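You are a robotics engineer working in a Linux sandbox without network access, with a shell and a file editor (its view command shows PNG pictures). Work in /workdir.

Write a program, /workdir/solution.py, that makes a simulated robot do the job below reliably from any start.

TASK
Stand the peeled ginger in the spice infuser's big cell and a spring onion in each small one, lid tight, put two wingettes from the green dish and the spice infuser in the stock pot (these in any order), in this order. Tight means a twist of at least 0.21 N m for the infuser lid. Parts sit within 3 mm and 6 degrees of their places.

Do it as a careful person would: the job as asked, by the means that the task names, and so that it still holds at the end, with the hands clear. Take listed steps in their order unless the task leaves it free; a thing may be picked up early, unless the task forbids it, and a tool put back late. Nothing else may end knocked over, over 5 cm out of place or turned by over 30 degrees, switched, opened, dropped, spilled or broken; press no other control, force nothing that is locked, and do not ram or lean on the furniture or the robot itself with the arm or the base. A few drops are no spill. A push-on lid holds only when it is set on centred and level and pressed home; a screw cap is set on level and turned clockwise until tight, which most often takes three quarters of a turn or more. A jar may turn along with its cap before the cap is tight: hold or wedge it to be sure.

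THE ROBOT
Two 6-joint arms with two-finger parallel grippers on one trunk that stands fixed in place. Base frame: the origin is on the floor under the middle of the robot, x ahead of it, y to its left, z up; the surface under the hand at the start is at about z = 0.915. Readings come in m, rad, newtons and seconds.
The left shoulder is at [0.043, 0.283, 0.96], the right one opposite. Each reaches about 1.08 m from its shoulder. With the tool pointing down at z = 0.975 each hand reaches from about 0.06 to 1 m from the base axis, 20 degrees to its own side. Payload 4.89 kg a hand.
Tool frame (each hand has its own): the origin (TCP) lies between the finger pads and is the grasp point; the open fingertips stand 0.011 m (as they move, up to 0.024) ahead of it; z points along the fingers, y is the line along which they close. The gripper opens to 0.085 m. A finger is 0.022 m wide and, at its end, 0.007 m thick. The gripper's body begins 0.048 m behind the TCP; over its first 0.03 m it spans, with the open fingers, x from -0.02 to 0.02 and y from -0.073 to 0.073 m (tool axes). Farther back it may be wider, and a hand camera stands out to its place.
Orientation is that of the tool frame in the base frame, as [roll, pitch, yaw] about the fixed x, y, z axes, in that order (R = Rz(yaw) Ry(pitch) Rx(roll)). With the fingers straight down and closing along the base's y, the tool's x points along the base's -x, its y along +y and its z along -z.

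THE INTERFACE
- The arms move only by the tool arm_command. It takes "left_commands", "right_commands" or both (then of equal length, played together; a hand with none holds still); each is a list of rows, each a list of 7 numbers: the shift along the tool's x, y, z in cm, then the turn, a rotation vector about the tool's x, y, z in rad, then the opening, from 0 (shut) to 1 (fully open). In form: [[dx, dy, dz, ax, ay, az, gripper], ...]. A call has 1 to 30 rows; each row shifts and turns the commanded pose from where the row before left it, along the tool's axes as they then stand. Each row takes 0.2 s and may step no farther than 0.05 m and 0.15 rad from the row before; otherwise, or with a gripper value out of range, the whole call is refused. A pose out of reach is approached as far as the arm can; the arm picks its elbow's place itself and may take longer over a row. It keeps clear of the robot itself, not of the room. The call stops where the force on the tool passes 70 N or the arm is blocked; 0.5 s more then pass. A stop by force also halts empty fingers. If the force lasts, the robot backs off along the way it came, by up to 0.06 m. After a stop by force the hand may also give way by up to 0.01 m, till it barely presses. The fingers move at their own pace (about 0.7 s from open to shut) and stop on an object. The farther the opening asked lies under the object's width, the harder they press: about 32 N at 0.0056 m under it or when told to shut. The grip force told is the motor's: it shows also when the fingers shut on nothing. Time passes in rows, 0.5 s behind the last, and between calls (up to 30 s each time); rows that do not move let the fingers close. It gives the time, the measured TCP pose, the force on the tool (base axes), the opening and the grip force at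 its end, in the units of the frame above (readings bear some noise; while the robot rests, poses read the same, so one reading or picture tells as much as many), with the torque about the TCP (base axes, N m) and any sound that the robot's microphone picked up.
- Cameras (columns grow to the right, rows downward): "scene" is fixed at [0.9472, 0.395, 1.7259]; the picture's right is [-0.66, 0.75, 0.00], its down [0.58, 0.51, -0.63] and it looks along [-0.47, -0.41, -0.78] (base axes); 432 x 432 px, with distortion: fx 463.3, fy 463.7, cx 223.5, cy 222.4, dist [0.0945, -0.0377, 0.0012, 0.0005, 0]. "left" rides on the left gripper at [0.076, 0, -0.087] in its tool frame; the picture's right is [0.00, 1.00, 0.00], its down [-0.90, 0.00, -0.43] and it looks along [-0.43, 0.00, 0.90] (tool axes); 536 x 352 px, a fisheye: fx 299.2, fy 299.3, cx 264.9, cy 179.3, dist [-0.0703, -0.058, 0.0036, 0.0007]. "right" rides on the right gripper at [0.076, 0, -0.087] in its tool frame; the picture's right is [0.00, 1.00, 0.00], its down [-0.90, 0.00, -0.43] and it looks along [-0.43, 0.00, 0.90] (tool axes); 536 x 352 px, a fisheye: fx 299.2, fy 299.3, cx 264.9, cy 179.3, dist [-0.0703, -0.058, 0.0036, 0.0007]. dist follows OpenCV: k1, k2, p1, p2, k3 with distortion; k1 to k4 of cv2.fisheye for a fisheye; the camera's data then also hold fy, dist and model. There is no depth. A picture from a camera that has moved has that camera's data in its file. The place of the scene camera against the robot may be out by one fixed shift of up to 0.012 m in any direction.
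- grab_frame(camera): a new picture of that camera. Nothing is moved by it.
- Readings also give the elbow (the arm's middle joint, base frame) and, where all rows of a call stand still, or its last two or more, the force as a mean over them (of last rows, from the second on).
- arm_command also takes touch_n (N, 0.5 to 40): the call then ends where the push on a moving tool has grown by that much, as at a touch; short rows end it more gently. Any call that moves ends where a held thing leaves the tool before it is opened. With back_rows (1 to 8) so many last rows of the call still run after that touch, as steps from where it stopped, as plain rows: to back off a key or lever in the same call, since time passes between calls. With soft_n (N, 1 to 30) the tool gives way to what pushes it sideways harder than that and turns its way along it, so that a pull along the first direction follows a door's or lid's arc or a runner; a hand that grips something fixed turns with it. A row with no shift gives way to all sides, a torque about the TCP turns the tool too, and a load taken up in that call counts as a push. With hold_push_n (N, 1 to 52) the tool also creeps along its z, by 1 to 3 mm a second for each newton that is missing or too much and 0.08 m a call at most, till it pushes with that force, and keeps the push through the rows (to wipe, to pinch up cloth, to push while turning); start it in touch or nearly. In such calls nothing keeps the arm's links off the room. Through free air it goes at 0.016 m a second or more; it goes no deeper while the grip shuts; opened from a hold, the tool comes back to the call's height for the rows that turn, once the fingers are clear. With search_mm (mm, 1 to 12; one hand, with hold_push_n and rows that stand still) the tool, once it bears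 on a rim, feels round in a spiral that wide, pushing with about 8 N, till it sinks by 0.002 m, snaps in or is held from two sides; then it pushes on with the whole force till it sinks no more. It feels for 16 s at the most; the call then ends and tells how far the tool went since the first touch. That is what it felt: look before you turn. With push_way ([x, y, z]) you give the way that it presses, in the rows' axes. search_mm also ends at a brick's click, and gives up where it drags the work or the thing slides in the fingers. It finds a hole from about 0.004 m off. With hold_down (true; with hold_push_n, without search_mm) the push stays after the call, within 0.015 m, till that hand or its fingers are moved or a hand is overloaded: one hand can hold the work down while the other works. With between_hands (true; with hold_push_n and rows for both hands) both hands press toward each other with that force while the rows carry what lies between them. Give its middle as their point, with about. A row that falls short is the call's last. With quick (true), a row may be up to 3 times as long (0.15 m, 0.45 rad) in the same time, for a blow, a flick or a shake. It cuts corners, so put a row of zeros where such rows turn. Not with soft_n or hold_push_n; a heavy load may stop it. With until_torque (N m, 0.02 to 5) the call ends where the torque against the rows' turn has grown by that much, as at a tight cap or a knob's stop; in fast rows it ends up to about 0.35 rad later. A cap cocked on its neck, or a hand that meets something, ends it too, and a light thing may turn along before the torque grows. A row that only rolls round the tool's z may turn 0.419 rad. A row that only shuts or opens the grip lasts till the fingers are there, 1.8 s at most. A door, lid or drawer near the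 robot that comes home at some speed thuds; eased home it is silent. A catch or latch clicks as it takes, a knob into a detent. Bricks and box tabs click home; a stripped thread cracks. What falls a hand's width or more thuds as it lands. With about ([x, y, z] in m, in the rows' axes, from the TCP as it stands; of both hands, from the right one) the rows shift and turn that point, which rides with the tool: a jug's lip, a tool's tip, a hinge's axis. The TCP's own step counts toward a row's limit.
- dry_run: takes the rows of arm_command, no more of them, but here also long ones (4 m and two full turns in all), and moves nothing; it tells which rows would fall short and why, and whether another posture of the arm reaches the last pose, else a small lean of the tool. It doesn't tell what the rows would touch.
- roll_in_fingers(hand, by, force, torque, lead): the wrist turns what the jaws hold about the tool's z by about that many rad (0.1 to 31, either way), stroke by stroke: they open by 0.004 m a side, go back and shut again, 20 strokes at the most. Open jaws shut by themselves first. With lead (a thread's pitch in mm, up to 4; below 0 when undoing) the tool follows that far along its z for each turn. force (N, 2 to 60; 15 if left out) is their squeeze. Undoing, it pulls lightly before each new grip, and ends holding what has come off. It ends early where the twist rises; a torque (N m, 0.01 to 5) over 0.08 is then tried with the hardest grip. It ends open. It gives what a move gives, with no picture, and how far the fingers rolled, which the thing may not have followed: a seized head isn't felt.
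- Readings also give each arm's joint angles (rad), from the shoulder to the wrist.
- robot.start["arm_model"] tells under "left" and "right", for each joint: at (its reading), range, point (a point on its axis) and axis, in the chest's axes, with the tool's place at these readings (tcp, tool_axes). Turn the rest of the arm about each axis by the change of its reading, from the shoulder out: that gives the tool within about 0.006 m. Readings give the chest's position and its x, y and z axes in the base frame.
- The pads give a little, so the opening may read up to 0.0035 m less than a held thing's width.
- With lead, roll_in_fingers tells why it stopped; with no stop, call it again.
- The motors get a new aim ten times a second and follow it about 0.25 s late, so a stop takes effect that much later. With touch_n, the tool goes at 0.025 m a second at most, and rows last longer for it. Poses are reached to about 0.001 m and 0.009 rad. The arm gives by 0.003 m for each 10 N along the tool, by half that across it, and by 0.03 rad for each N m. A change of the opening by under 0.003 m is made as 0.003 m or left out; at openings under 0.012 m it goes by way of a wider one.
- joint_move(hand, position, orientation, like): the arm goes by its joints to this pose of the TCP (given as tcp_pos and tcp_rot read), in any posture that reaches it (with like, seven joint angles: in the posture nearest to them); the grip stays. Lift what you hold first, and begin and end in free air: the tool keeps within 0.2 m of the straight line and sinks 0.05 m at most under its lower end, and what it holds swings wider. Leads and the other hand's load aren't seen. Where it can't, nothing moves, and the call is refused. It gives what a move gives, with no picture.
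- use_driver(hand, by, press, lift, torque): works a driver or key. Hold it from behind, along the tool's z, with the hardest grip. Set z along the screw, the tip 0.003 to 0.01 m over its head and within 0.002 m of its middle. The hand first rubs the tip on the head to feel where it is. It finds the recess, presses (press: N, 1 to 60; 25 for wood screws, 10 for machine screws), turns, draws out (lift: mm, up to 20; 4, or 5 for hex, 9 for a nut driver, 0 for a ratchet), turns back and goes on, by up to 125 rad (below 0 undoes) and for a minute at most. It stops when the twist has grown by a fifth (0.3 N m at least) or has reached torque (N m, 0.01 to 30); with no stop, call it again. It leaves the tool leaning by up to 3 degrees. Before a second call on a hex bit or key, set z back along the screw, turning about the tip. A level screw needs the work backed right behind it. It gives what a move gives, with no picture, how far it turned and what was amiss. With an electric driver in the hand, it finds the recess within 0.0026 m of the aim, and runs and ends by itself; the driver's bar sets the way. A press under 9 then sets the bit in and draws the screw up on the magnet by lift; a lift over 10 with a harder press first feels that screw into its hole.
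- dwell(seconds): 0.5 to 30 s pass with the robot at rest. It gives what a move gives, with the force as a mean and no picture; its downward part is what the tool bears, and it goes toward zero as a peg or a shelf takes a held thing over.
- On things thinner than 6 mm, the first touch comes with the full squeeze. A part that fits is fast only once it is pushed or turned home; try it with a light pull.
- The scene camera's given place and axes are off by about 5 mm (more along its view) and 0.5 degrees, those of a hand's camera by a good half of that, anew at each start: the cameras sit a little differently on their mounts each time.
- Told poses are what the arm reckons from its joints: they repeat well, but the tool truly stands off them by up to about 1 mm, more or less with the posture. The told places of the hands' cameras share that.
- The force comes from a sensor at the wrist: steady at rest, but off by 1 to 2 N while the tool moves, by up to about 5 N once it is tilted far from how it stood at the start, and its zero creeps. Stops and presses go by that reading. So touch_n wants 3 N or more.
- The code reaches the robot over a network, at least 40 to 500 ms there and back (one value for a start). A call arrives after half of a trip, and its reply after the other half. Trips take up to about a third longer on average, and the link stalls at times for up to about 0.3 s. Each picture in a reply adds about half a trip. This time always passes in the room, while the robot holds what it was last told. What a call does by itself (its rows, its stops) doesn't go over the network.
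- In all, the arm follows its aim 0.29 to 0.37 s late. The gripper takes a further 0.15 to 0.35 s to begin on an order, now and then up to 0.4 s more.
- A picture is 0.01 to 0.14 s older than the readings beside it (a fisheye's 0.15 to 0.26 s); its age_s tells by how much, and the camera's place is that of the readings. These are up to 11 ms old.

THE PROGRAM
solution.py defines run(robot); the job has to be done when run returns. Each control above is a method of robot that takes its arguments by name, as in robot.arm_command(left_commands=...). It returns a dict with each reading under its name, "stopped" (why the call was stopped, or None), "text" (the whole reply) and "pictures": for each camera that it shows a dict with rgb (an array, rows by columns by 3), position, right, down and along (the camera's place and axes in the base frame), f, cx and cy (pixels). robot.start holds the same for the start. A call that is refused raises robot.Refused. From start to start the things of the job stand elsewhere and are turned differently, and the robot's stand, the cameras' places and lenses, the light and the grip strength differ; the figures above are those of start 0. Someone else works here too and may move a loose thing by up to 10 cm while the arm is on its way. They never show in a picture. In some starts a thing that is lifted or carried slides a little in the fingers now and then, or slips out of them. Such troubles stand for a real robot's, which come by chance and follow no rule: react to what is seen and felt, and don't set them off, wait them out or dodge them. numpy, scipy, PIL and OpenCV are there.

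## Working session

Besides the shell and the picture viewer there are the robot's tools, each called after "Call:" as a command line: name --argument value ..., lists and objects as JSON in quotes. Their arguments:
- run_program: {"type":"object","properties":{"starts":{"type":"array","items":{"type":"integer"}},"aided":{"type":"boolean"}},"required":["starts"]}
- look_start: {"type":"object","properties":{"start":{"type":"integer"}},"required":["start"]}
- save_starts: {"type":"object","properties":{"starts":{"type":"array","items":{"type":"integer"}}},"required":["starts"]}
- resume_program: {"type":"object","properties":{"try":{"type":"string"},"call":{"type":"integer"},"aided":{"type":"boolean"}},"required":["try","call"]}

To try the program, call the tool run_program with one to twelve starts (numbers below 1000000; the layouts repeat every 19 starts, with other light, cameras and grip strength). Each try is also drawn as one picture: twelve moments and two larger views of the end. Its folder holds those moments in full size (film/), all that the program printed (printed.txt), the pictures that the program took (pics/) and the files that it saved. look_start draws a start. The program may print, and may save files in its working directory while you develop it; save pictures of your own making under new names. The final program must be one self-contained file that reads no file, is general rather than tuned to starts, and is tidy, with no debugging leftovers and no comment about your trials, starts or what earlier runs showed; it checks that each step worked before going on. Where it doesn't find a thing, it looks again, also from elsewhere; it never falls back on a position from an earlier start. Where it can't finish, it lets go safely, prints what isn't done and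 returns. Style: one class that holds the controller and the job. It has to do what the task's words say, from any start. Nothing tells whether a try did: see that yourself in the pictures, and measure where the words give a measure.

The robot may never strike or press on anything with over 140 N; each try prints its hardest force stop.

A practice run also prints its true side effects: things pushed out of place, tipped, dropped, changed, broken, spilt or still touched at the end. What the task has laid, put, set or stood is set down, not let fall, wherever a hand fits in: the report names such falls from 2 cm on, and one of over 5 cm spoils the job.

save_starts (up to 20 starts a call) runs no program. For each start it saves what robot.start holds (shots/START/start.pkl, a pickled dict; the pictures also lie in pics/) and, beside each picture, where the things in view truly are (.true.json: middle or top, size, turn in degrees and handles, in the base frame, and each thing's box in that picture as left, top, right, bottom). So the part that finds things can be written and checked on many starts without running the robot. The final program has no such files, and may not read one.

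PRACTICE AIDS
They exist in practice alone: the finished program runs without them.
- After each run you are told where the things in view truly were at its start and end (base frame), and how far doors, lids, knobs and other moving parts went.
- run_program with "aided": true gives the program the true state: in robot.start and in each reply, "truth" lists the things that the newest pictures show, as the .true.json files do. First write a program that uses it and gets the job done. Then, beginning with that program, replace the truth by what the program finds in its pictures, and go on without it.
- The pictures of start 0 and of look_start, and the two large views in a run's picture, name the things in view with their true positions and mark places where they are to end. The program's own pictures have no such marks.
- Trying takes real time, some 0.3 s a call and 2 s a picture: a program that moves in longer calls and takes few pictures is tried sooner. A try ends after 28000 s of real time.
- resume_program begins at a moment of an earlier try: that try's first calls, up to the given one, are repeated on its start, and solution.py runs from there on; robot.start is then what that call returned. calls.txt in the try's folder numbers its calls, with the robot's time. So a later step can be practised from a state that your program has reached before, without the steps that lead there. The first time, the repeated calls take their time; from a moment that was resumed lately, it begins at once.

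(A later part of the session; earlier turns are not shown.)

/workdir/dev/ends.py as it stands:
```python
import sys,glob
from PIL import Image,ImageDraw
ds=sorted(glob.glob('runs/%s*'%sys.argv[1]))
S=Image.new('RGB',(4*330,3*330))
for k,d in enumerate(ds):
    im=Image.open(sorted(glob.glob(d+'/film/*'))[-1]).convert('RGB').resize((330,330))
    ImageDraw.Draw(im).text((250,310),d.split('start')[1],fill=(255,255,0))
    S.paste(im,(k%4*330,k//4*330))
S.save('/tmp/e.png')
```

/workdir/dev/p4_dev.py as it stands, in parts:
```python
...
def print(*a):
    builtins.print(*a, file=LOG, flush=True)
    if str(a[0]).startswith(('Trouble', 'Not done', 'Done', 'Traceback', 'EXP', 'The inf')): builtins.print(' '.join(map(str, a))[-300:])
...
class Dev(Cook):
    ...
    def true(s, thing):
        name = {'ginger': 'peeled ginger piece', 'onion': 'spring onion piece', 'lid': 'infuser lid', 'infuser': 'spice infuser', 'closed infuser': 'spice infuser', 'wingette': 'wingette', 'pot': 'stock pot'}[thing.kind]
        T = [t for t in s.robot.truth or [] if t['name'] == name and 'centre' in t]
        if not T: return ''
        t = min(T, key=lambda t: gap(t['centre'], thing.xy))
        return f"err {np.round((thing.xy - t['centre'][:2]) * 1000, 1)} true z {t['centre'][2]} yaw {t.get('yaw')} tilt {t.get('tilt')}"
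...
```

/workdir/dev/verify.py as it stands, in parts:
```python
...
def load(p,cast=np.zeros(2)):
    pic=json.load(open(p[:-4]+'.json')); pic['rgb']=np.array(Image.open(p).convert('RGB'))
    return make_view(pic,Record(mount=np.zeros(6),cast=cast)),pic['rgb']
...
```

View /tmp/e.png

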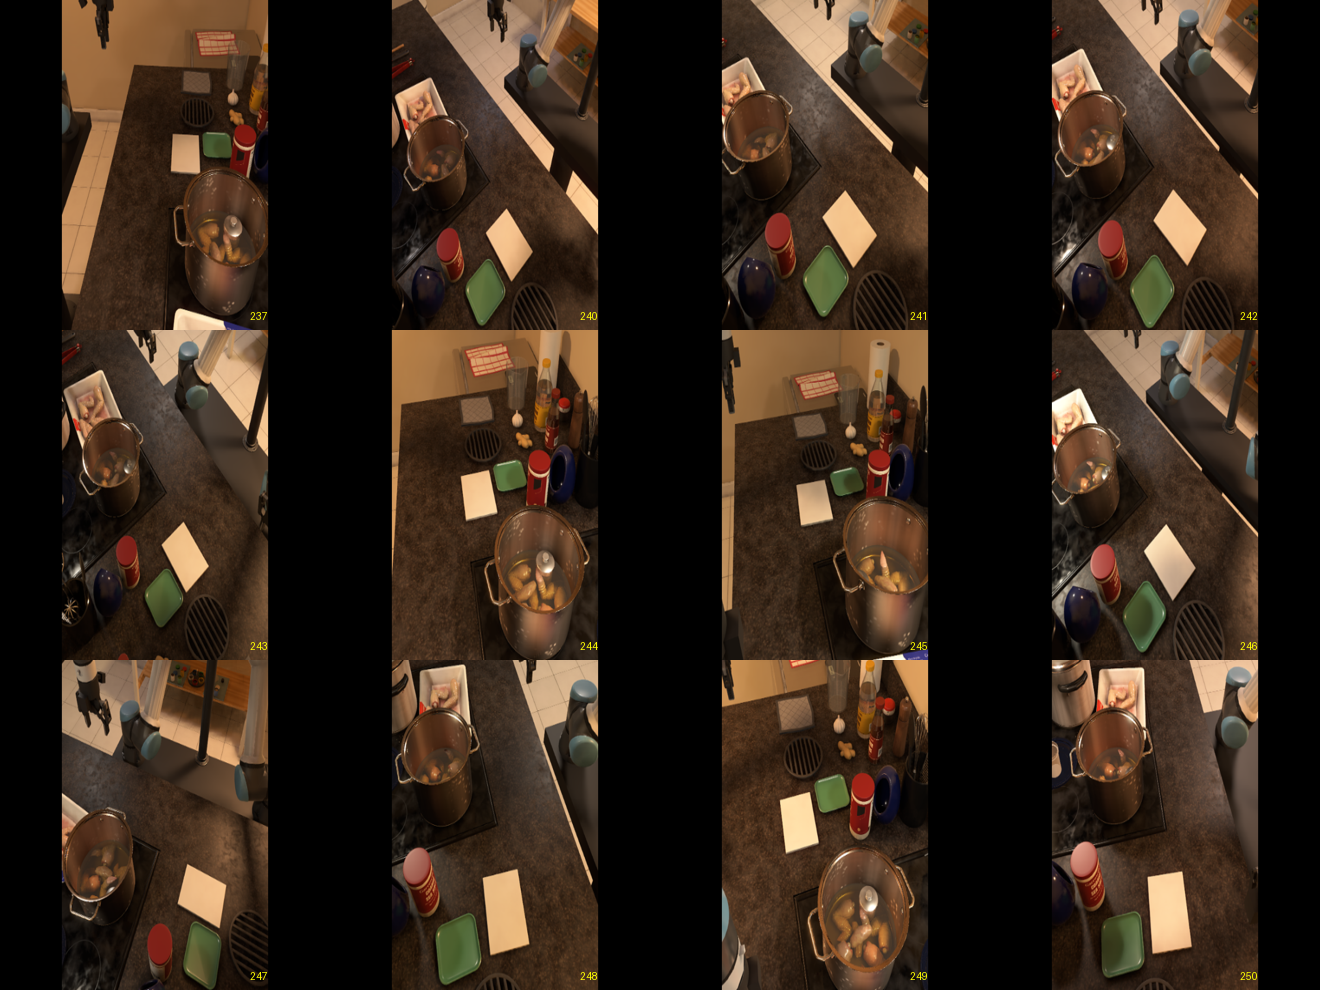

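Call:
run_program --starts '[218,251,252,253,254,255,257,258,31415,271828,654321,999001]'

```text
start 218: the program ran to its end; ended at 630 s after 245 calls; force stops 0; side effects: none; picture: runs/041_start218/film.png
truly, at the start (base frame, m): spice infuser middle [0.621, 0.072, 0.945], turned -108.0 degrees; peeled ginger piece middle [0.8, 0.155, 0.947], turned 0.0 degrees; spring onion piece middle [0.722, 0.157, 0.947], turned -90.0 degrees; spring onion piece middle [0.722, 0.107, 0.947], turned -90.0 degrees; spring onion piece middle [0.786, 0.103, 0.947], turned -90.0 degrees; infuser lid middle [0.714, 0.24, 0.937], turned -155.0 degrees; wingette middle [0.942, 0.218, 0.931], turned -86.0 degrees; stock pot top [0.874, -0.212, 0.92], turned -88.0 degrees; wingette middle [0.878, 0.218, 0.931], turned -94.0 degrees; small white board middle [0.76, 0.175, 0.919], turned -90.0 degrees; trivet middle [0.82, 0.39, 0.924], turned -90.0 degrees; green dish middle [0.91, 0.218, 0.921], turned -90.0 degrees
truly, at the end (base frame, m): infuser lid middle [0.928, -0.152, 0.985], turned 102.0 degrees; stock pot top [0.874, -0.212, 0.92], turned -88.0 degrees; wingette middle [0.847, -0.199, 0.943], turned 22.0 degrees
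truly, parts that move: left rear knob turns from 180 (shut) to 0 (open) degrees: 180 at the start, 180 to 180 on the way, 180 at the end; left front knob turns from 180 (shut) to 0 (open) degrees: 180 at the start, 180 to 180 on the way, 180 at the end
The lid bears a twist of 0.37 N m.
Done.

start 251: the program ran to its end; ended at 537 s after 234 calls; force stops 0; side effects: none; picture: runs/041_start251/film.png
truly, at the start (base frame, m): spice infuser middle [0.454, -0.002, 0.945], turned -179.0 degrees; peeled ginger piece middle [0.6, 0.105, 0.947], turned 0.0 degrees; spring onion piece middle [0.522, 0.107, 0.947], turned -90.0 degrees; spring onion piece middle [0.522, 0.057, 0.947], turned -90.0 degrees; spring onion piece middle [0.586, 0.053, 0.947], turned -90.0 degrees; infuser lid middle [0.56, 0.178, 0.937], turned -90.0 degrees; wingette middle [0.742, 0.168, 0.931], turned -86.0 degrees; wingette middle [0.678, 0.168, 0.931], turned -94.0 degrees; stock pot middle [0.68, -0.267, 1.003], turned -90.0 degrees; chicken wing middle [0.633, -0.304, 0.94]; small white board middle [0.56, 0.125, 0.919], turned -90.0 degrees; salt canister lid middle [0.789, 0.027, 1.06], turned -28.0 degrees; trivet middle [0.62, 0.34, 0.924], turned -90.0 degrees; red salt canister middle [0.789, 0.027, 0.989], turned -28.0 degrees; green dish middle [0.71, 0.168, 0.921], turned -90.0 degrees
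truly, at the end (base frame, m): infuser lid middle [0.734, -0.213, 0.985], turned 142.0 degrees; wingette middle [0.67, -0.269, 0.95], turned 85.0 degrees; trivet middle [0.62, 0.34, 0.924], turned -90.0 degrees; chicken wing middle [0.636, -0.528, 0.938]; chicken wing middle [0.578, -0.632, 0.937]; stock pot middle [0.68, -0.267, 1.003], turned -90.0 degrees; foam meat tray middle [0.623, -0.581, 0.938], turned -97.0 degrees; pot holder middle [0.623, 0.568, 0.918], its own corners [[0.534, 0.661, 0.919], [0.529, 0.484, 0.918], [0.706, 0.477, 0.919], [0.712, 0.654, 0.918]], 100% lying open; top pantry drawers pan drawer middle [0.447, -0.48, 0.782], slid to 0.0 (shut 0.0, open 0.475); soaked meat pad middle [0.622, -0.583, 0.922], its own corners [[0.566, -0.441, 0.921], [0.529, -0.697, 0.921], [0.669, -0.72, 0.928], [0.708, -0.468, 0.925]], 100% lying open; small white board middle [0.56, 0.125, 0.919], turned -90.0 degrees; chicken wing middle [0.692, -0.544, 0.943]; chicken wing middle [0.655, -0.636, 0.938]
truly, parts that move: left rear knob turns from 180 (shut) to 0 (open) degrees: 180 at the start, 180 to 180 on the way, 180 at the end; left front knob turns from 180 (shut) to 0 (open) degrees: 180 at the start, 180 to 180 on the way, 180 at the end; top pantry drawers pan drawer slides from 0 (shut) to 475 (open) mm: 0 at the start, 0 to 0 on the way, 0 at the end
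The lid bears a twist of 0.36 N m.
Done.

start 252: the program ran to its end; ended at 559 s after 239 calls; force stops 0; side effects: none; picture: runs/041_start252/film.png
truly, at the start (base frame, m): spice infuser middle [0.567, -0.054, 0.945], turned 107.0 degrees; peeled ginger piece middle [0.65, 0.105, 0.947], turned 0.0 degrees; spring onion piece middle [0.572, 0.107, 0.947], turned -90.0 degrees; spring onion piece middle [0.572, 0.057, 0.947], turned -90.0 degrees; spring onion piece middle [0.636, 0.053, 0.947], turned -90.0 degrees; infuser lid middle [0.61, 0.178, 0.937], turned -90.0 degrees; wingette middle [0.728, 0.168, 0.931], turned -94.0 degrees; wingette middle [0.792, 0.168, 0.931], turned -86.0 degrees; small white board middle [0.61, 0.125, 0.919], turned -90.0 degrees; trivet middle [0.67, 0.34, 0.924], turned -90.0 degrees; green dish middle [0.76, 0.168, 0.921], turned -90.0 degrees; salt canister lid middle [0.839, 0.027, 1.06], turned -28.0 degrees
truly, at the end (base frame, m): infuser lid middle [0.65, -0.238, 0.985], turned 146.0 degrees; wingette middle [0.74, -0.246, 0.955], turned -141.0 degrees; trivet middle [0.67, 0.34, 0.924], turned -90.0 degrees; top left drawers drawer middle [0.498, 0.465, 0.784], slid to 0.0 (shut 0.0, open 0.475); top pantry drawers pan drawer middle [0.497, -0.48, 0.782], slid to 0.0 (shut 0.0, open 0.475); chicken wing middle [0.686, -0.528, 0.938]; chicken wing middle [0.628, -0.632, 0.937]; foam meat tray middle [0.673, -0.581, 0.938], turned -97.0 degrees; pot holder middle [0.673, 0.568, 0.918], its own corners [[0.584, 0.661, 0.919], [0.579, 0.484, 0.918], [0.756, 0.477, 0.919], [0.762, 0.654, 0.918]], 100% lying open; stock pot middle [0.721, -0.254, 1.003], turned -90.0 degrees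; soaked meat pad middle [0.672, -0.583, 0.922], its own corners [[0.616, -0.441, 0.921], [0.579, -0.697, 0.921], [0.719, -0.72, 0.928], [0.758, -0.468, 0.925]], 100% lying open; small white board middle [0.61, 0.125, 0.919], turned -90.0 degrees
truly, parts that move: top pantry drawers pan drawer slides from 0 (shut) to 475 (open) mm: 0 at the start, 0 to 0 on the way, 0 at the end; top left drawers drawer slides from 0 (shut) to 475 (open) mm: 0 at the start, 0 to 0 on the way, 0 at the end; left front knob turns from 180 (shut) to 0 (open) degrees: 180 at the start, 180 to 180 on the way, 180 at the end; left rear knob turns from 180 (shut) to 0 (open) degrees: 180 at the start, 180 to 180 on the way, 180 at the end
The lid bears a twist of 0.37 N m.
Done.

start 253: the program ran to its end; ended at 572 s after 246 calls; force stops 0; side effects: none; picture: runs/041_start253/film.png
truly, at the start (base frame, m): spice infuser middle [0.68, 0.007, 0.945], turned 79.0 degrees; peeled ginger piece middle [0.75, 0.155, 0.947], turned 0.0 degrees; spring onion piece middle [0.672, 0.157, 0.947], turned -90.0 degrees; spring onion piece middle [0.672, 0.107, 0.947], turned -90.0 degrees; spring onion piece middle [0.736, 0.103, 0.947], turned -90.0 degrees; infuser lid middle [0.736, 0.241, 0.937], turned 138.0 degrees; wingette middle [0.903, 0.219, 0.931], turned -82.0 degrees; stock pot top [0.83, -0.217, 0.92], turned -90.0 degrees; wingette middle [0.839, 0.214, 0.931], turned -90.0 degrees; trivet middle [0.77, 0.39, 0.924], turned -90.0 degrees; small white board middle [0.71, 0.175, 0.919], turned -90.0 degrees
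truly, at the end (base frame, m): infuser lid middle [0.884, -0.164, 0.985], turned 39.0 degrees; stock pot top [0.83, -0.217, 0.92], turned -90.0 degrees; wingette middle [0.818, -0.225, 0.951], turned 65.0 degrees; top pantry drawers pan drawer middle [0.597, -0.43, 0.782], slid to 0.0 (shut 0.0, open 0.475)
truly, parts that move: top pantry drawers pan drawer slides from 0 (shut) to 475 (open) mm: 0 at the start, 0 to 0 on the way, 0 at the end; left rear knob turns from 180 (shut) to 0 (open) degrees: 180 at the start, 180 to 180 on the way, 180 at the end; left front knob turns from 180 (shut) to 0 (open) degrees: 180 at the start, 180 to 180 on the way, 180 at the end
The lid bears a twist of 0.37 N m.
Done.

start 254: the program ran to its end; ended at 612 s after 257 calls; force stops 0; side effects: none; picture: runs/041_start254/film.png
truly, at the start (base frame, m): spice infuser middle [0.523, 0.104, 0.945], turned 140.0 degrees; peeled ginger piece middle [0.7, 0.205, 0.947], turned 0.0 degrees; spring onion piece middle [0.622, 0.207, 0.947], turned -90.0 degrees; spring onion piece middle [0.622, 0.157, 0.947], turned -90.0 degrees; spring onion piece middle [0.686, 0.153, 0.947], turned -90.0 degrees; infuser lid middle [0.608, 0.3, 0.935], turned 161.0 degrees; wingette middle [0.851, 0.265, 0.931], turned -87.0 degrees; wingette middle [0.787, 0.267, 0.931], turned -95.0 degrees; trivet middle [0.72, 0.44, 0.924], turned -90.0 degrees; small white board middle [0.66, 0.225, 0.919], turned -90.0 degrees; chicken wing middle [0.733, -0.204, 0.94]; stock pot middle [0.78, -0.167, 1.003], turned -90.0 degrees; green dish middle [0.819, 0.266, 0.921], turned -91.0 degrees
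truly, at the end (base frame, m): infuser lid middle [0.708, -0.148, 0.985], turned 58.0 degrees; wingette middle [0.779, -0.138, 0.941], turned -145.0 degrees; chicken wing middle [0.678, -0.532, 0.937]; top pantry drawers pan drawer middle [0.547, -0.38, 0.782], slid to 0.0 (shut 0.0, open 0.475); small white board middle [0.66, 0.225, 0.919], turned -90.0 degrees; trivet middle [0.72, 0.44, 0.924], turned -90.0 degrees; foam meat tray middle [0.723, -0.481, 0.938], turned -97.0 degrees; chicken wing middle [0.736, -0.428, 0.938]; soaked meat pad middle [0.722, -0.483, 0.922], its own corners [[0.666, -0.341, 0.921], [0.629, -0.597, 0.921], [0.769, -0.62, 0.928], [0.808, -0.368, 0.925]], 100% lying open
truly, parts that move: top pantry drawers pan drawer slides from 0 (shut) to 475 (open) mm: 0 at the start, 0 to 0 on the way, 0 at the end; left front knob turns from 180 (shut) to 0 (open) degrees: 180 at the start, 180 to 180 on the way, 180 at the end; left rear knob turns from 180 (shut) to 0 (open) degrees: 180 at the start, 180 to 180 on the way, 180 at the end
The lid bears a twist of 0.36 N m.
Done.

start 255: the program ran to its end; ended at 598 s after 250 calls; force stops 0; side effects: none; picture: runs/041_start255/film.png
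truly, at the start (base frame, m): spice infuser middle [0.493, 0.06, 0.945], turned 152.0 degrees; peeled ginger piece middle [0.7, 0.105, 0.947], turned 0.0 degrees; spring onion piece middle [0.622, 0.107, 0.947], turned -90.0 degrees; spring onion piece middle [0.622, 0.057, 0.947], turned -90.0 degrees; spring onion piece middle [0.686, 0.053, 0.947], turned -90.0 degrees; infuser lid middle [0.682, 0.169, 0.937], turned 10.0 degrees; wingette middle [0.857, 0.162, 0.931], turned -87.0 degrees; wingette middle [0.792, 0.164, 0.931], turned -95.0 degrees; trivet middle [0.72, 0.34, 0.924], turned -90.0 degrees; small white board middle [0.66, 0.125, 0.919], turned -90.0 degrees
truly, at the end (base frame, m): wingette middle [0.763, -0.252, 0.948], turned 19.0 degrees; top left drawers drawer middle [0.548, 0.465, 0.784], slid to 0.0 (shut 0.0, open 0.475); top pantry drawers pan drawer middle [0.547, -0.48, 0.782], slid to 0.0 (shut 0.0, open 0.475); trivet middle [0.72, 0.34, 0.924], turned -90.0 degrees
truly, parts that move: top pantry drawers pan drawer slides from 0 (shut) to 475 (open) mm: 0 at the start, 0 to 0 on the way, 0 at the end; top left drawers drawer slides from 0 (shut) to 475 (open) mm: 0 at the start, 0 to 0 on the way, 0 at the end; left rear knob turns from 180 (shut) to 0 (open) degrees: 180 at the start, 180 to 180 on the way, 180 at the end; left front knob turns from 180 (shut) to 0 (open) degrees: 180 at the start, 180 to 180 on the way, 180 at the end
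The lid bears a twist of 0.35 N m.
Done.

start 257: the program ran to its end; ended at 542 s after 234 calls; force stops 0; side effects: none; picture: runs/041_start257/film.png
truly, at the start (base frame, m): spice infuser middle [0.601, 0.028, 0.945], turned 167.0 degrees; peeled ginger piece middle [0.637, 0.208, 0.947], turned 1.0 degrees; spring onion piece middle [0.559, 0.209, 0.947], turned -89.0 degrees; spring onion piece middle [0.56, 0.159, 0.947], turned -89.0 degrees; spring onion piece middle [0.624, 0.156, 0.947], turned -89.0 degrees; infuser lid middle [0.599, 0.291, 0.937], turned -22.0 degrees; wingette middle [0.794, 0.263, 0.931], turned -88.0 degrees; stock pot top [0.73, -0.167, 0.92], turned -90.0 degrees; wingette middle [0.73, 0.265, 0.931], turned -96.0 degrees; small white board middle [0.597, 0.227, 0.919], turned -89.0 degrees; trivet middle [0.67, 0.44, 0.924], turned -90.0 degrees; green dish middle [0.762, 0.264, 0.921], turned -92.0 degrees
truly, at the end (base frame, m): infuser lid middle [0.657, -0.149, 0.985], turned -130.0 degrees; stock pot top [0.73, -0.167, 0.92], turned -90.0 degrees; wingette middle [0.744, -0.158, 0.951], turned -166.0 degrees; chicken wing middle [0.628, -0.532, 0.937]; small white board middle [0.597, 0.227, 0.919], turned -89.0 degrees; trivet middle [0.67, 0.44, 0.924], turned -90.0 degrees; chicken wing middle [0.686, -0.428, 0.938]; foam meat tray middle [0.673, -0.481, 0.938], turned -97.0 degrees; soaked meat pad middle [0.672, -0.483, 0.922], its own corners [[0.616, -0.341, 0.921], [0.579, -0.597, 0.921], [0.719, -0.62, 0.928], [0.758, -0.368, 0.925]], 100% lying open; top pantry drawers pan drawer middle [0.497, -0.38, 0.782], slid to 0.0 (shut 0.0, open 0.475); chicken wing middle [0.705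, -0.537, 0.938]; chicken wing middle [0.742, -0.444, 0.943]
truly, parts that move: top pantry drawers pan drawer slides from 0 (shut) to 475 (open) mm: 0 at the start, 0 to 0 on the way, 0 at the end; left rear knob turns from 180 (shut) to 0 (open) degrees: 180 at the start, 180 to 180 on the way, 180 at the end
The lid bears a twist of 0.35 N m.
Done.

start 258: the program ran to its end; ended at 637 s after 244 calls; force stops 0; side effects: none; picture: runs/041_start258/film.png
truly, at the start (base frame, m): spice infuser middle [0.697, 0.106, 0.945], turned -54.0 degrees; peeled ginger piece middle [0.8, 0.255, 0.947], turned 0.0 degrees; spring onion piece middle [0.722, 0.257, 0.947], turned -90.0 degrees; spring onion piece middle [0.722, 0.207, 0.947], turned -90.0 degrees; spring onion piece middle [0.786, 0.203, 0.947], turned -90.0 degrees; infuser lid middle [0.706, 0.329, 0.937], turned -36.0 degrees; wingette middle [0.883, 0.315, 0.931], turned -92.0 degrees; wingette middle [0.947, 0.318, 0.931], turned -84.0 degrees; small white board middle [0.76, 0.275, 0.919], turned -90.0 degrees; trivet middle [0.82, 0.49, 0.924], turned -90.0 degrees
truly, at the end (base frame, m): infuser lid middle [0.88, -0.11, 0.985], turned -140.0 degrees; wingette middle [0.859, -0.168, 0.952], turned 39.0 degrees
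truly, parts that move: top left drawers drawer slides from 0 (shut) to 475 (open) mm: 0 at the start, 0 to 0 on the way, 0 at the end
The lid bears a twist of 0.36 N m.
Done.

start 31415: the program ran to its end; ended at 638 s after 267 calls; force stops 0; side effects: none; picture: runs/041_start31415/film.png
truly, at the start (base frame, m): spice infuser middle [0.493, 0.06, 0.945], turned 152.0 degrees; peeled ginger piece middle [0.7, 0.105, 0.947], turned 0.0 degrees; spring onion piece middle [0.622, 0.107, 0.947], turned -90.0 degrees; spring onion piece middle [0.622, 0.057, 0.947], turned -90.0 degrees; spring onion piece middle [0.686, 0.053, 0.947], turned -90.0 degrees; infuser lid middle [0.682, 0.169, 0.937], turned 10.0 degrees; wingette middle [0.857, 0.162, 0.931], turned -87.0 degrees; wingette middle [0.792, 0.164, 0.931], turned -95.0 degrees; stock pot middle [0.78, -0.267, 1.003], turned -90.0 degrees; chicken wing middle [0.733, -0.304, 0.94]; small white board middle [0.66, 0.125, 0.919], turned -90.0 degrees; trivet middle [0.72, 0.34, 0.924], turned -90.0 degrees
truly, at the end (base frame, m): infuser lid middle [0.708, -0.252, 0.985], turned -112.0 degrees; wingette middle [0.784, -0.255, 0.953], turned -168.0 degrees; top left drawers drawer middle [0.548, 0.465, 0.784], slid to 0.0 (shut 0.0, open 0.475); top pantry drawers pan drawer middle [0.547, -0.48, 0.782], slid to 0.0 (shut 0.0, open 0.475); trivet middle [0.72, 0.34, 0.924], turned -90.0 degrees; chicken wing middle [0.736, -0.308, 0.94]
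truly, parts that move: left rear knob turns from 180 (shut) to 0 (open) degrees: 180 at the start, 180 to 180 on the way, 180 at the end; left front knob turns from 180 (shut) to 0 (open) degrees: 180 at the start, 180 to 180 on the way, 180 at the end; top left drawers drawer slides from 0 (shut) to 475 (open) mm: 0 at the start, 0 to 0 on the way, 0 at the end; top pantry drawers pan drawer slides from 0 (shut) to 475 (open) mm: 0 at the start, 0 to 0 on the way, 0 at the end
Trouble: stopped in row 13 (left hand): the held thing left the tool; the commanded pose is now the measured one.
The lid bears a twist of 0.37 N m.
Done.

start 271828: the program ran to its end; ended at 598 s after 250 calls; force stops 0; side effects: none; picture: runs/041_start271828/film.png
truly, at the start (base frame, m): spice infuser middle [0.784, 0.013, 0.945], turned 163.0 degrees; peeled ginger piece middle [0.676, 0.099, 0.947], turned 7.0 degrees; spring onion piece middle [0.599, 0.092, 0.947], turned -83.0 degrees; spring onion piece middle [0.605, 0.042, 0.947], turned -83.0 degrees; spring onion piece middle [0.669, 0.046, 0.947], turned -83.0 degrees; infuser lid middle [0.623, 0.196, 0.937], turned -84.0 degrees; wingette middle [0.794, 0.165, 0.931], turned -93.0 degrees; wingette middle [0.858, 0.166, 0.931], turned -85.0 degrees; small white board middle [0.634, 0.114, 0.919], turned -83.0 degrees; stock pot middle [0.78, -0.267, 1.003], turned -90.0 degrees; trivet middle [0.72, 0.34, 0.924], turned -90.0 degrees; chicken wing middle [0.839, -0.261, 0.936]; green dish middle [0.826, 0.166, 0.921], turned -89.0 degrees; salt canister lid middle [0.889, 0.027, 1.06], turned -28.0 degrees
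truly, at the end (base frame, m): infuser lid middle [0.708, -0.25, 0.985], turned 154.0 degrees; wingette middle [0.777, -0.246, 0.947], turned -138.0 degrees; top left drawers drawer middle [0.548, 0.465, 0.784], slid to 0.0 (shut 0.0, open 0.475); top pantry drawers pan drawer middle [0.547, -0.48, 0.782], slid to 0.0 (shut 0.0, open 0.475); trivet middle [0.72, 0.34, 0.924], turned -90.0 degrees
truly, parts that move: top pantry drawers pan drawer slides from 0 (shut) to 475 (open) mm: 0 at the start, 0 to 0 on the way, 0 at the end; left rear knob turns from 180 (shut) to 0 (open) degrees: 180 at the start, 180 to 180 on the way, 180 at the end; left front knob turns from 180 (shut) to 0 (open) degrees: 180 at the start, 180 to 180 on the way, 180 at the end; top left drawers drawer slides from 0 (shut) to 475 (open) mm: 0 at the start, 0 to 0 on the way, 0 at the end
The lid bears a twist of 0.36 N m.
Done.

start 654321: the program ran to its end; ended at 649 s after 255 calls; force stops 0; side effects: none; picture: runs/041_start654321/film.png
truly, at the start (base frame, m): spice infuser middle [0.596, 0.068, 0.945], turned 152.0 degrees; peeled ginger piece middle [0.7, 0.205, 0.947], turned 0.0 degrees; spring onion piece middle [0.622, 0.207, 0.947], turned -90.0 degrees; spring onion piece middle [0.622, 0.157, 0.947], turned -90.0 degrees; spring onion piece middle [0.686, 0.153, 0.947], turned -90.0 degrees; infuser lid middle [0.66, 0.278, 0.937], turned -90.0 degrees; wingette middle [0.796, 0.266, 0.931], turned -91.0 degrees; wingette middle [0.86, 0.269, 0.931], turned -83.0 degrees; small white board middle [0.66, 0.225, 0.919], turned -90.0 degrees; trivet middle [0.72, 0.44, 0.924], turned -90.0 degrees
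truly, at the end (base frame, m): infuser lid middle [0.706, -0.151, 0.985], turned 166.0 degrees; wingette middle [0.773, -0.145, 0.944], turned -140.0 degrees; chicken wing middle [0.678, -0.532, 0.937]; top pantry drawers pan drawer middle [0.547, -0.38, 0.782], slid to 0.0 (shut 0.0, open 0.475); small white board middle [0.66, 0.225, 0.919], turned -90.0 degrees; trivet middle [0.72, 0.44, 0.924], turned -90.0 degrees; foam meat tray middle [0.723, -0.481, 0.938], turned -97.0 degrees; chicken wing middle [0.736, -0.428, 0.938]; soaked meat pad middle [0.722, -0.483, 0.922], its own corners [[0.666, -0.341, 0.921], [0.629, -0.597, 0.921], [0.769, -0.62, 0.928], [0.808, -0.368, 0.925]], 100% lying open
truly, parts that move: top pantry drawers pan drawer slides from 0 (shut) to 475 (open) mm: 0 at the start, 0 to 0 on the way, 0 at the end; left front knob turns from 180 (shut) to 0 (open) degrees: 180 at the start, 180 to 180 on the way, 180 at the end; left rear knob turns from 180 (shut) to 0 (open) degrees: 180 at the start, 180 to 180 on the way, 180 at the end
Trouble: stopped in row 13 (left hand): the held thing left the tool; the commanded pose is now the measured one.
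The lid bears a twist of 0.37 N m.
Done.

start 999001: the program ran to its end; ended at 544 s after 230 calls; force stops 0; side effects: none; picture: runs/041_start999001/film.png
truly, at the start (base frame, m): spice infuser middle [0.407, 0.123, 0.945], turned -98.0 degrees; peeled ginger piece middle [0.6, 0.155, 0.947], turned 0.0 degrees; spring onion piece middle [0.522, 0.157, 0.947], turned -90.0 degrees; spring onion piece middle [0.522, 0.107, 0.947], turned -90.0 degrees; spring onion piece middle [0.586, 0.103, 0.947], turned -90.0 degrees; infuser lid middle [0.56, 0.228, 0.937], turned -90.0 degrees; wingette middle [0.742, 0.218, 0.931], turned -86.0 degrees; wingette middle [0.678, 0.218, 0.931], turned -94.0 degrees; trivet middle [0.62, 0.39, 0.924], turned -90.0 degrees; small white board middle [0.56, 0.175, 0.919], turned -90.0 degrees; green dish middle [0.71, 0.218, 0.921], turned -90.0 degrees; pot holder middle [0.623, 0.618, 0.918], its own corners [[0.534, 0.711, 0.919], [0.529, 0.534, 0.918], [0.706, 0.527, 0.919], [0.712, 0.704, 0.918]], 100% lying open; ginger root middle [0.82, 0.37, 0.929], turned -70.0 degrees; garlic bulb middle [0.82, 0.48, 0.941], turned -90.0 degrees; stock pot middle [0.68, -0.217, 1.003], turned -90.0 degrees; salt canister lid middle [0.789, 0.077, 1.06], turned -28.0 degrees
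truly, at the end (base frame, m): infuser lid middle [0.608, -0.199, 0.985], turned 145.0 degrees; wingette middle [0.677, -0.195, 0.945], turned -138.0 degrees; trivet middle [0.62, 0.39, 0.924], turned -90.0 degrees; chicken wing middle [0.578, -0.582, 0.937]; chicken wing middle [0.636, -0.478, 0.938]; foam meat tray middle [0.623, -0.531, 0.938], turned -97.0 degrees; soaked meat pad middle [0.622, -0.533, 0.922], its own corners [[0.566, -0.391, 0.921], [0.529, -0.647, 0.921], [0.669, -0.67, 0.928], [0.708, -0.418, 0.925]], 100% lying open; chicken wing middle [0.633, -0.257, 0.94]; small white board middle [0.56, 0.175, 0.919], turned -90.0 degrees; top pantry drawers pan drawer middle [0.447, -0.43, 0.782], slid to 0.0 (shut 0.0, open 0.475); chicken wing middle [0.692, -0.494, 0.943]; stock pot middle [0.68, -0.217, 1.003], turned -90.0 degrees; chicken wing middle [0.655, -0.587, 0.938]; pot holder middle [0.623, 0.618, 0.918], its own corners [[0.534, 0.711, 0.919], [0.529, 0.534, 0.918], [0.706, 0.527, 0.919], [0.712, 0.704, 0.918]], 100% lying open
truly, parts that move: top pantry drawers pan drawer slides from 0 (shut) to 475 (open) mm: 0 at the start, 0 to 0 on the way, 0 at the end; left front knob turns from 180 (shut) to 0 (open) degrees: 180 at the start, 180 to 180 on the way, 180 at the end; left rear knob turns from 180 (shut) to 0 (open) degrees: 180 at the start, 180 to 180 on the way, 180 at the end
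The lid bears a twist of 0.34 N m.
Done.
```

```bash
cd /workdir && python3 dev/verify.py 041 && python3 dev/ends.py 041
```

```text
041_start218 168_left.png [1.3, 1.4, 1.0, 1.1] ginger turn 1
041_start251 150_left.png [1.8, 1.0, 0.6, 0.5] ginger turn -2
041_start252 162_left.png [0.5, 0.4, 1.1, 0.8] ginger turn -2
041_start253 164_left.png [0.9, 0.4, 0.9, 0.9] ginger turn 1
041_start254 182_left.png [0.7, 0.7, 0.4, 0.5] ginger turn -1
041_start255 171_left.png [0.2, 1.4, 1.4, 1.3] ginger turn 1
041_start257 153_left.png [0.4, 0.2, 1.0, 0.6] ginger turn 2
041_start258 166_left.png [0.9, 0.5, 0.5, 0.5] ginger turn 0
041_start271828 172_left.png [0.5, 0.4, 0.4, 0.7] ginger turn -1
041_start31415 192_left.png [0.8, 0.7, 1.3, 0.6] ginger turn 0
041_start654321 184_left.png [1.2, 0.7, 0.8, 0.3] ginger turn -1
041_start999001 154_left.png [1.2, 0.9, 0.1, 1.0] ginger turn 2
```

View /tmp/s.png

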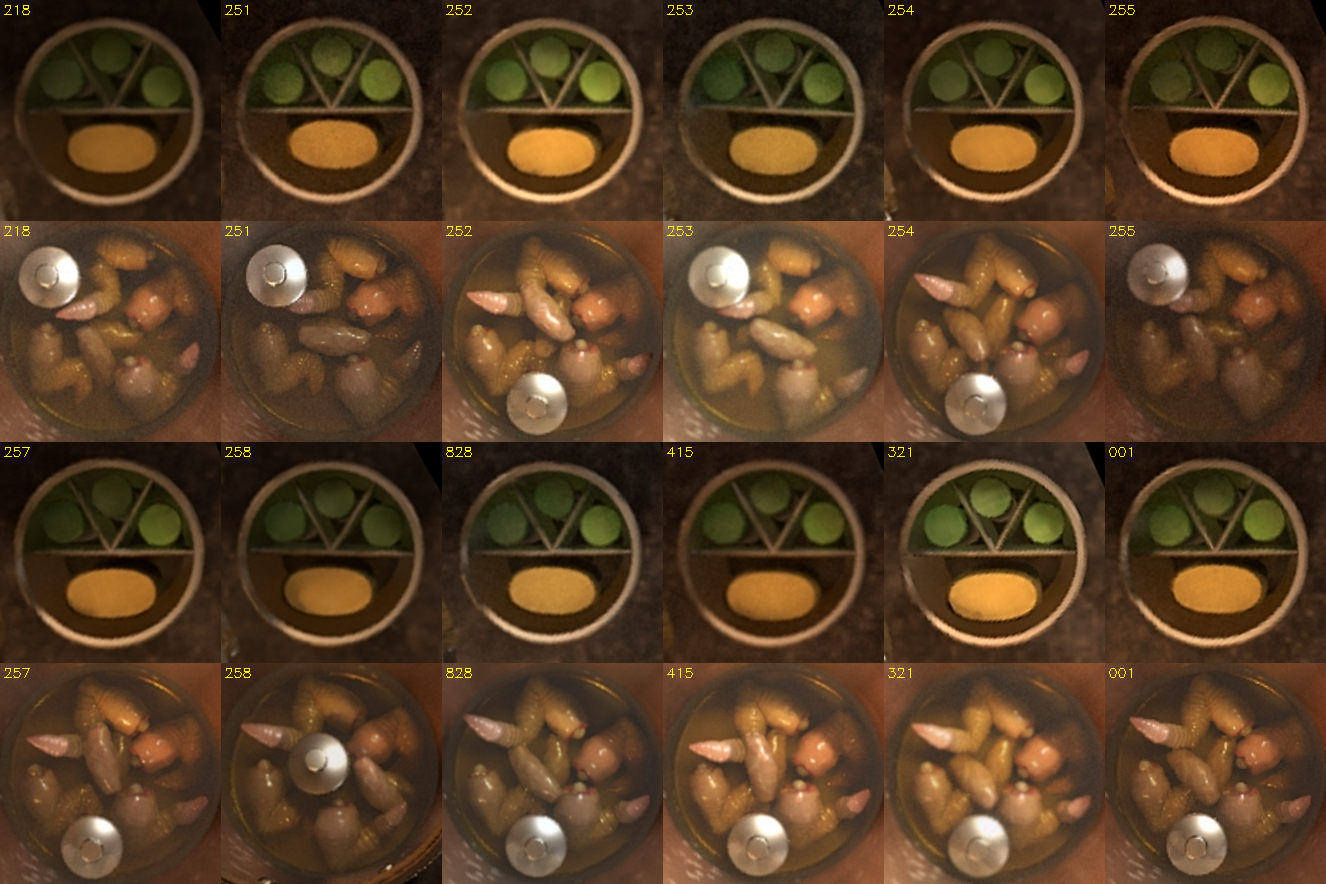

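View /tmp/e.png

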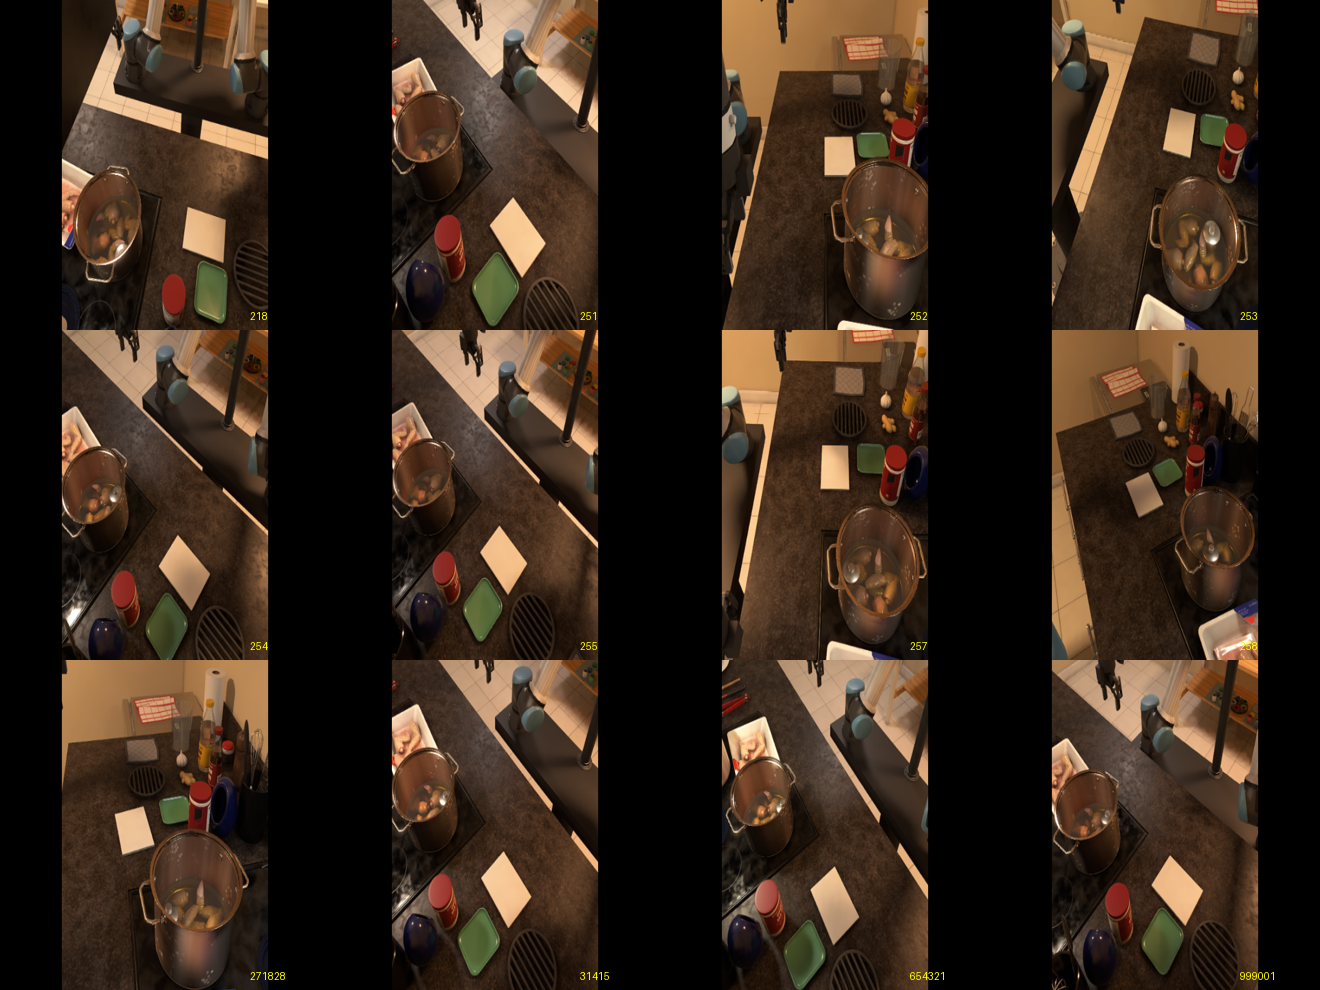

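```bash
cd /workdir && cat dev/probe.py; for d in 040_start237 041_start31415 041_start654321 041_start258; do echo $d $(grep grab_frame runs/$d/calls.txt | tail -1) / $(tail -1 runs/$d/calls.txt); done; grep -h -o '"name": "stock pot"[^}]*' shots/5/pics/*.true.json shots/24/pics/*.true.json 2>/dev/null | head -3; python3 - <<'E'
import json,glob
for p in glob.glob('shots/5/pics/*.true.json')+glob.glob('shots/24/pics/*.true.json')+glob.glob('shots/43/pics/*.true.json'):
    j=json.load(open(p)); T=j if isinstance(j,list) else j.get('things',j)
    print(p,[ {k:v for k,v in t.items() if k in('centre','top','yaw','middle')} for t in T if isinstance(t,dict) and 'stock pot' in str(t.get('name',t))][:2])
E
cmp solution.py dev/final_040.py && cp dev/probe.py solution.py
```

```text
import numpy as np
def run(robot):
    T = [t for t in robot.grab_frame(camera='right')['truth'] if 'centre' in t]
    I = next(t for t in T if t['name'] == 'spice infuser'); P = next(t for t in T if t['name'] == 'stock pot'); a = np.radians(I['yaw'])
    R = np.array([[np.cos(a), np.sin(a), 0], [-np.sin(a), np.cos(a), 0], [0, 0, 1]])
    for t in T:
        if t['name'] in ('peeled ginger piece', 'spring onion piece', 'infuser lid'):
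            print(t['name'], 'in infuser', (R @ np.subtract(t['centre'], I['centre']) * 1000).round(1), 'yaw', (t['yaw'] - I['yaw'] + 90) % 180 - 90, 'tilt', t['tilt'])
        if t['name'] in ('spice infuser', 'wingette'):
            print(t['name'], 'in pot', (np.subtract(t['centre'], P['centre'])[:2] * 1000).round(), 'z', t['centre'][2], 'tilt', t.get('tilt'))
040_start237 278 743.8 s grab_frame / 279 750.0 s arm_command
041_start31415 266 633.3 s grab_frame / 267 638.4 s arm_command
041_start654321 254 642.9 s grab_frame / 255 648.6 s arm_command
041_start258 243 630.1 s grab_frame / 244 636.7 s arm_command
"name": "stock pot", "centre": [0.721, -0.254, 1.003], "size": [0.255, 0.32, 0.175], "yaw": -90.0, "tilt": 0, "foot_top_z": [0.915, 1.09], "handles": [[0.871, -0.236, 1.057], [0.571, -0.271, 1.057]], "box": [-14, 182, 95, 351]
"name": "stock pot", "centre": [0.721, -0.254, 1.003], "size": [0.255, 0.32, 0.175], "yaw": -90.0, "tilt": 0, "foot_top_z": [0.915, 1.09], "handles": [[0.871, -0.236, 1.057], [0.571, -0.271, 1.057]], "box": [137, 202, 320, 354]
"name": "stock pot", "centre": [0.721, -0.254, 1.003], "size": [0.255, 0.32, 0.175], "yaw": -90.0, "tilt": 0, "foot_top_z": [0.915, 1.09], "handles": [[0.871, -0.236, 1.057], [0.571, -0.271, 1.057]], "box": [58, 119, 194, 248]
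shots/5/pics/000_scene.true.json [{'centre': [0.721, -0.254, 1.003], 'yaw': -90.0}]
shots/5/pics/000_right.true.json [{'centre': [0.721, -0.254, 1.003], 'yaw': -90.0}]
shots/5/pics/000_left.true.json [{'centre': [0.721, -0.254, 1.003], 'yaw': -90.0}]
shots/24/pics/000_scene.true.json [{'centre': [0.721, -0.253, 1.003], 'yaw': -90.0}]
shots/24/pics/000_right.true.json [{'centre': [0.721, -0.253, 1.003], 'yaw': -90.0}]
shots/24/pics/000_left.true.json [{'centre': [0.721, -0.253, 1.003], 'yaw': -90.0}]
```

Call:
resume_program --try "040_start237" --call 278 --aided true

```text
start 237: the program ran to its end; ended at 745 s after 1 calls; force stops 0; side effects: none; picture: runs/042_start237/film.png
truly, at the start (base frame, m): spice infuser middle [0.621, 0.072, 0.945], turned -108.0 degrees; peeled ginger piece middle [0.8, 0.155, 0.947], turned 0.0 degrees; spring onion piece middle [0.722, 0.157, 0.947], turned -90.0 degrees; spring onion piece middle [0.722, 0.107, 0.947], turned -90.0 degrees; spring onion piece middle [0.786, 0.103, 0.947], turned -90.0 degrees; infuser lid middle [0.714, 0.24, 0.937], turned -155.0 degrees; wingette middle [0.942, 0.218, 0.931], turned -86.0 degrees; wingette middle [0.878, 0.218, 0.931], turned -94.0 degrees
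truly, at the end (base frame, m): spice infuser middle [0.922, -0.153, 0.95], turned -52.0 degrees; peeled ginger piece middle [0.915, -0.145, 0.949], turned -53.0 degrees; spring onion piece middle [0.934, -0.166, 0.949], turned -155.0 degrees; infuser lid middle [0.922, -0.153, 0.985], turned 102.0 degrees; wingette middle [0.873, -0.21, 0.934], turned 59.0 degrees; stock pot top [0.874, -0.212, 0.92], turned -88.0 degrees; wingette middle [0.86, -0.215, 0.952], turned 96.0 degrees; stock pot middle [0.874, -0.212, 1.003], turned -88.0 degrees; chicken wing middle [0.817, -0.252, 0.94]; chicken wing middle [0.945, -0.215, 0.936]; chicken wing middle [0.836, -0.478, 0.938]; chicken wing middle [0.892, -0.494, 0.943]; salt canister lid middle [0.989, 0.077, 1.06], turned -28.0 degrees; foam meat tray middle [0.823, -0.531, 0.938], turned -97.0 degrees; left rear knob middle [1.233, -0.19, 1.121], turned to 180.0 degrees (shut 180.0, open 0.0); plastic measuring cup middle [1.136, -0.335, 0.957], turned -90.0 degrees
truly, parts that move: left rear knob turns from 180 (shut) to 0 (open) degrees: 180 at the start, 180 to 180 on the way, 180 at the end; left front knob turns from 180 (shut) to 0 (open) degrees: 180 at the start, 180 to 180 on the way, 180 at the end; top left drawers drawer slides from 0 (shut) to 475 (open) mm: 0 at the start, 0 to 0 on the way, 0 at the end; pan cupboard door turns from 0 (shut) to 108 (open) degrees: 0 at the start, 0 to 0 on the way, 0 at the end; top pantry drawers pan drawer slides from 0 (shut) to 475 (open) mm: 0 at the start, 0 to 0 on the way, 0 at the end
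spice infuser in pot [48. 59.] z 0.95 tilt 0
peeled ginger piece in infuser [-10.6  -0.6  -1. ] yaw -1.0 tilt 0
spring onion piece in infuser [17.6  1.5 -1. ] yaw 77.0 tilt 0
spring onion piece in infuser [ 8.9 14.6 -1. ] yaw 25.0 tilt 0
spring onion piece in infuser [  9.5 -13.8  -1. ] yaw 38.0 tilt 0
infuser lid in infuser [ 0.  0. 35.] yaw -26.0 tilt 0
wingette in pot [-1.  2.] z 0.934 tilt 43
wingette in pot [-14.  -3.] z 0.952 tilt 30
```

Call:
resume_program --try "041_start31415" --call 266 --aided true

```text
start 31415: the program ran to its end; ended at 634 s after 1 calls; force stops 0; side effects: none; picture: runs/043_start31415/film.png
truly, at the start (base frame, m): spice infuser middle [0.493, 0.06, 0.945], turned 152.0 degrees; peeled ginger piece middle [0.7, 0.105, 0.947], turned 0.0 degrees; spring onion piece middle [0.622, 0.107, 0.947], turned -90.0 degrees; spring onion piece middle [0.622, 0.057, 0.947], turned -90.0 degrees; spring onion piece middle [0.686, 0.053, 0.947], turned -90.0 degrees; infuser lid middle [0.682, 0.169, 0.937], turned 10.0 degrees; wingette middle [0.857, 0.162, 0.931], turned -87.0 degrees; wingette middle [0.792, 0.164, 0.931], turned -95.0 degrees; stock pot middle [0.78, -0.267, 1.003], turned -90.0 degrees; chicken wing middle [0.733, -0.304, 0.94]; small white board middle [0.66, 0.125, 0.919], turned -90.0 degrees; trivet middle [0.72, 0.34, 0.924], turned -90.0 degrees
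truly, at the end (base frame, m): spice infuser middle [0.708, -0.252, 0.95], turned -63.0 degrees; peeled ginger piece middle [0.703, -0.24, 0.949], turned -64.0 degrees; spring onion piece middle [0.725, -0.253, 0.949], turned -70.0 degrees; spring onion piece middle [0.698, -0.267, 0.949], turned -155.0 degrees; spring onion piece middle [0.717, -0.268, 0.949], turned -143.0 degrees; infuser lid middle [0.708, -0.252, 0.985], turned -112.0 degrees; wingette middle [0.787, -0.265, 0.932], turned 175.0 degrees; stock pot top [0.78, -0.267, 0.92], turned -90.0 degrees; wingette middle [0.784, -0.255, 0.953], turned -168.0 degrees; stock pot middle [0.78, -0.267, 1.003], turned -90.0 degrees; chicken wing middle [0.736, -0.308, 0.94]; chicken wing middle [0.838, -0.257, 0.936]; salt canister lid middle [0.889, 0.027, 1.06], turned -28.0 degrees; red salt canister middle [0.889, 0.027, 0.989], turned -28.0 degrees; left rear knob middle [1.133, -0.24, 1.121], turned to 180.0 degrees (shut 180.0, open 0.0); left front knob middle [1.133, -0.168, 1.121], turned to 180.0 degrees (shut 180.0, open 0.0)
truly, parts that move: left rear knob turns from 180 (shut) to 0 (open) degrees: 180 at the start, 180 to 180 on the way, 180 at the end; left front knob turns from 180 (shut) to 0 (open) degrees: 180 at the start, 180 to 180 on the way, 180 at the end
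spice infuser in pot [-72.  15.] z 0.95 tilt 0
peeled ginger piece in infuser [-13.   1.  -1.] yaw -1.0 tilt 0
spring onion piece in infuser [ 8.6 14.7 -1. ] yaw -7.0 tilt 0
spring onion piece in infuser [  8.8 -15.7  -1. ] yaw 88.0 tilt 0
spring onion piece in infuser [18.3  0.8 -1. ] yaw -80.0 tilt 0
infuser lid in infuser [ 0.  0. 35.] yaw -49.0 tilt 0
wingette in pot [7. 2.] z 0.932 tilt 16
wingette in pot [ 4. 12.] z 0.953 tilt 19
```

Call:
resume_program --try "041_start654321" --call 254 --aided true

```text
start 654321: the program ran to its end; ended at 643 s after 1 calls; force stops 0; side effects: none; picture: runs/044_start654321/film.png
truly, at the start (base frame, m): spice infuser middle [0.596, 0.068, 0.945], turned 152.0 degrees; peeled ginger piece middle [0.7, 0.205, 0.947], turned 0.0 degrees; spring onion piece middle [0.622, 0.207, 0.947], turned -90.0 degrees; spring onion piece middle [0.622, 0.157, 0.947], turned -90.0 degrees; spring onion piece middle [0.686, 0.153, 0.947], turned -90.0 degrees; infuser lid middle [0.66, 0.278, 0.937], turned -90.0 degrees; wingette middle [0.796, 0.266, 0.931], turned -91.0 degrees; wingette middle [0.86, 0.269, 0.931], turned -83.0 degrees; small white board middle [0.66, 0.225, 0.919], turned -90.0 degrees; trivet middle [0.72, 0.44, 0.924], turned -90.0 degrees
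truly, at the end (base frame, m): spice infuser middle [0.706, -0.151, 0.95], turned -45.0 degrees; peeled ginger piece middle [0.698, -0.141, 0.949], turned -44.0 degrees; spring onion piece middle [0.722, -0.146, 0.949], turned -61.0 degrees; spring onion piece middle [0.702, -0.168, 0.949], turned 90.0 degrees; infuser lid middle [0.706, -0.151, 0.985], turned 166.0 degrees; wingette middle [0.783, -0.168, 0.931], turned 167.0 degrees; stock pot top [0.78, -0.167, 0.92], turned -90.0 degrees; wingette middle [0.773, -0.145, 0.944], turned -140.0 degrees; stock pot middle [0.78, -0.167, 1.003], turned -90.0 degrees; chicken wing middle [0.734, -0.207, 0.94]; chicken wing middle [0.84, -0.163, 0.936]; salt canister lid middle [0.889, 0.127, 1.06], turned -28.0 degrees; red salt canister middle [0.889, 0.127, 0.989], turned -28.0 degrees; chicken wing middle [0.736, -0.428, 0.938]; left rear knob middle [1.133, -0.14, 1.121], turned to 180.0 degrees (shut 180.0, open 0.0); left front knob middle [1.133, -0.068, 1.121], turned to 180.0 degrees (shut 180.0, open 0.0)
truly, parts that move: top pantry drawers pan drawer slides from 0 (shut) to 475 (open) mm: 0 at the start, 0 to 0 on the way, 0 at the end; left rear knob turns from 180 (shut) to 0 (open) degrees: 180 at the start, 180 to 180 on the way, 180 at the end; left front knob turns from 180 (shut) to 0 (open) degrees: 180 at the start, 180 to 180 on the way, 180 at the end; top left drawers drawer slides from 0 (shut) to 475 (open) mm: 0 at the start, 0 to 0 on the way, 0 at the end
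spice infuser in pot [-74.  16.] z 0.95 tilt 0
peeled ginger piece in infuser [-12.7   1.4  -1. ] yaw 1.0 tilt 0
spring onion piece in infuser [ 7.8 14.8 -1. ] yaw -16.0 tilt 0
spring onion piece in infuser [  9.2 -14.8  -1. ] yaw -45.0 tilt 0
spring onion piece in infuser [17.   1.4 -1. ] yaw 83.0 tilt 0
infuser lid in infuser [ 0.  0. 35.] yaw 31.0 tilt 0
wingette in pot [ 3. -1.] z 0.931 tilt 0
wingette in pot [-7. 22.] z 0.944 tilt 25
```

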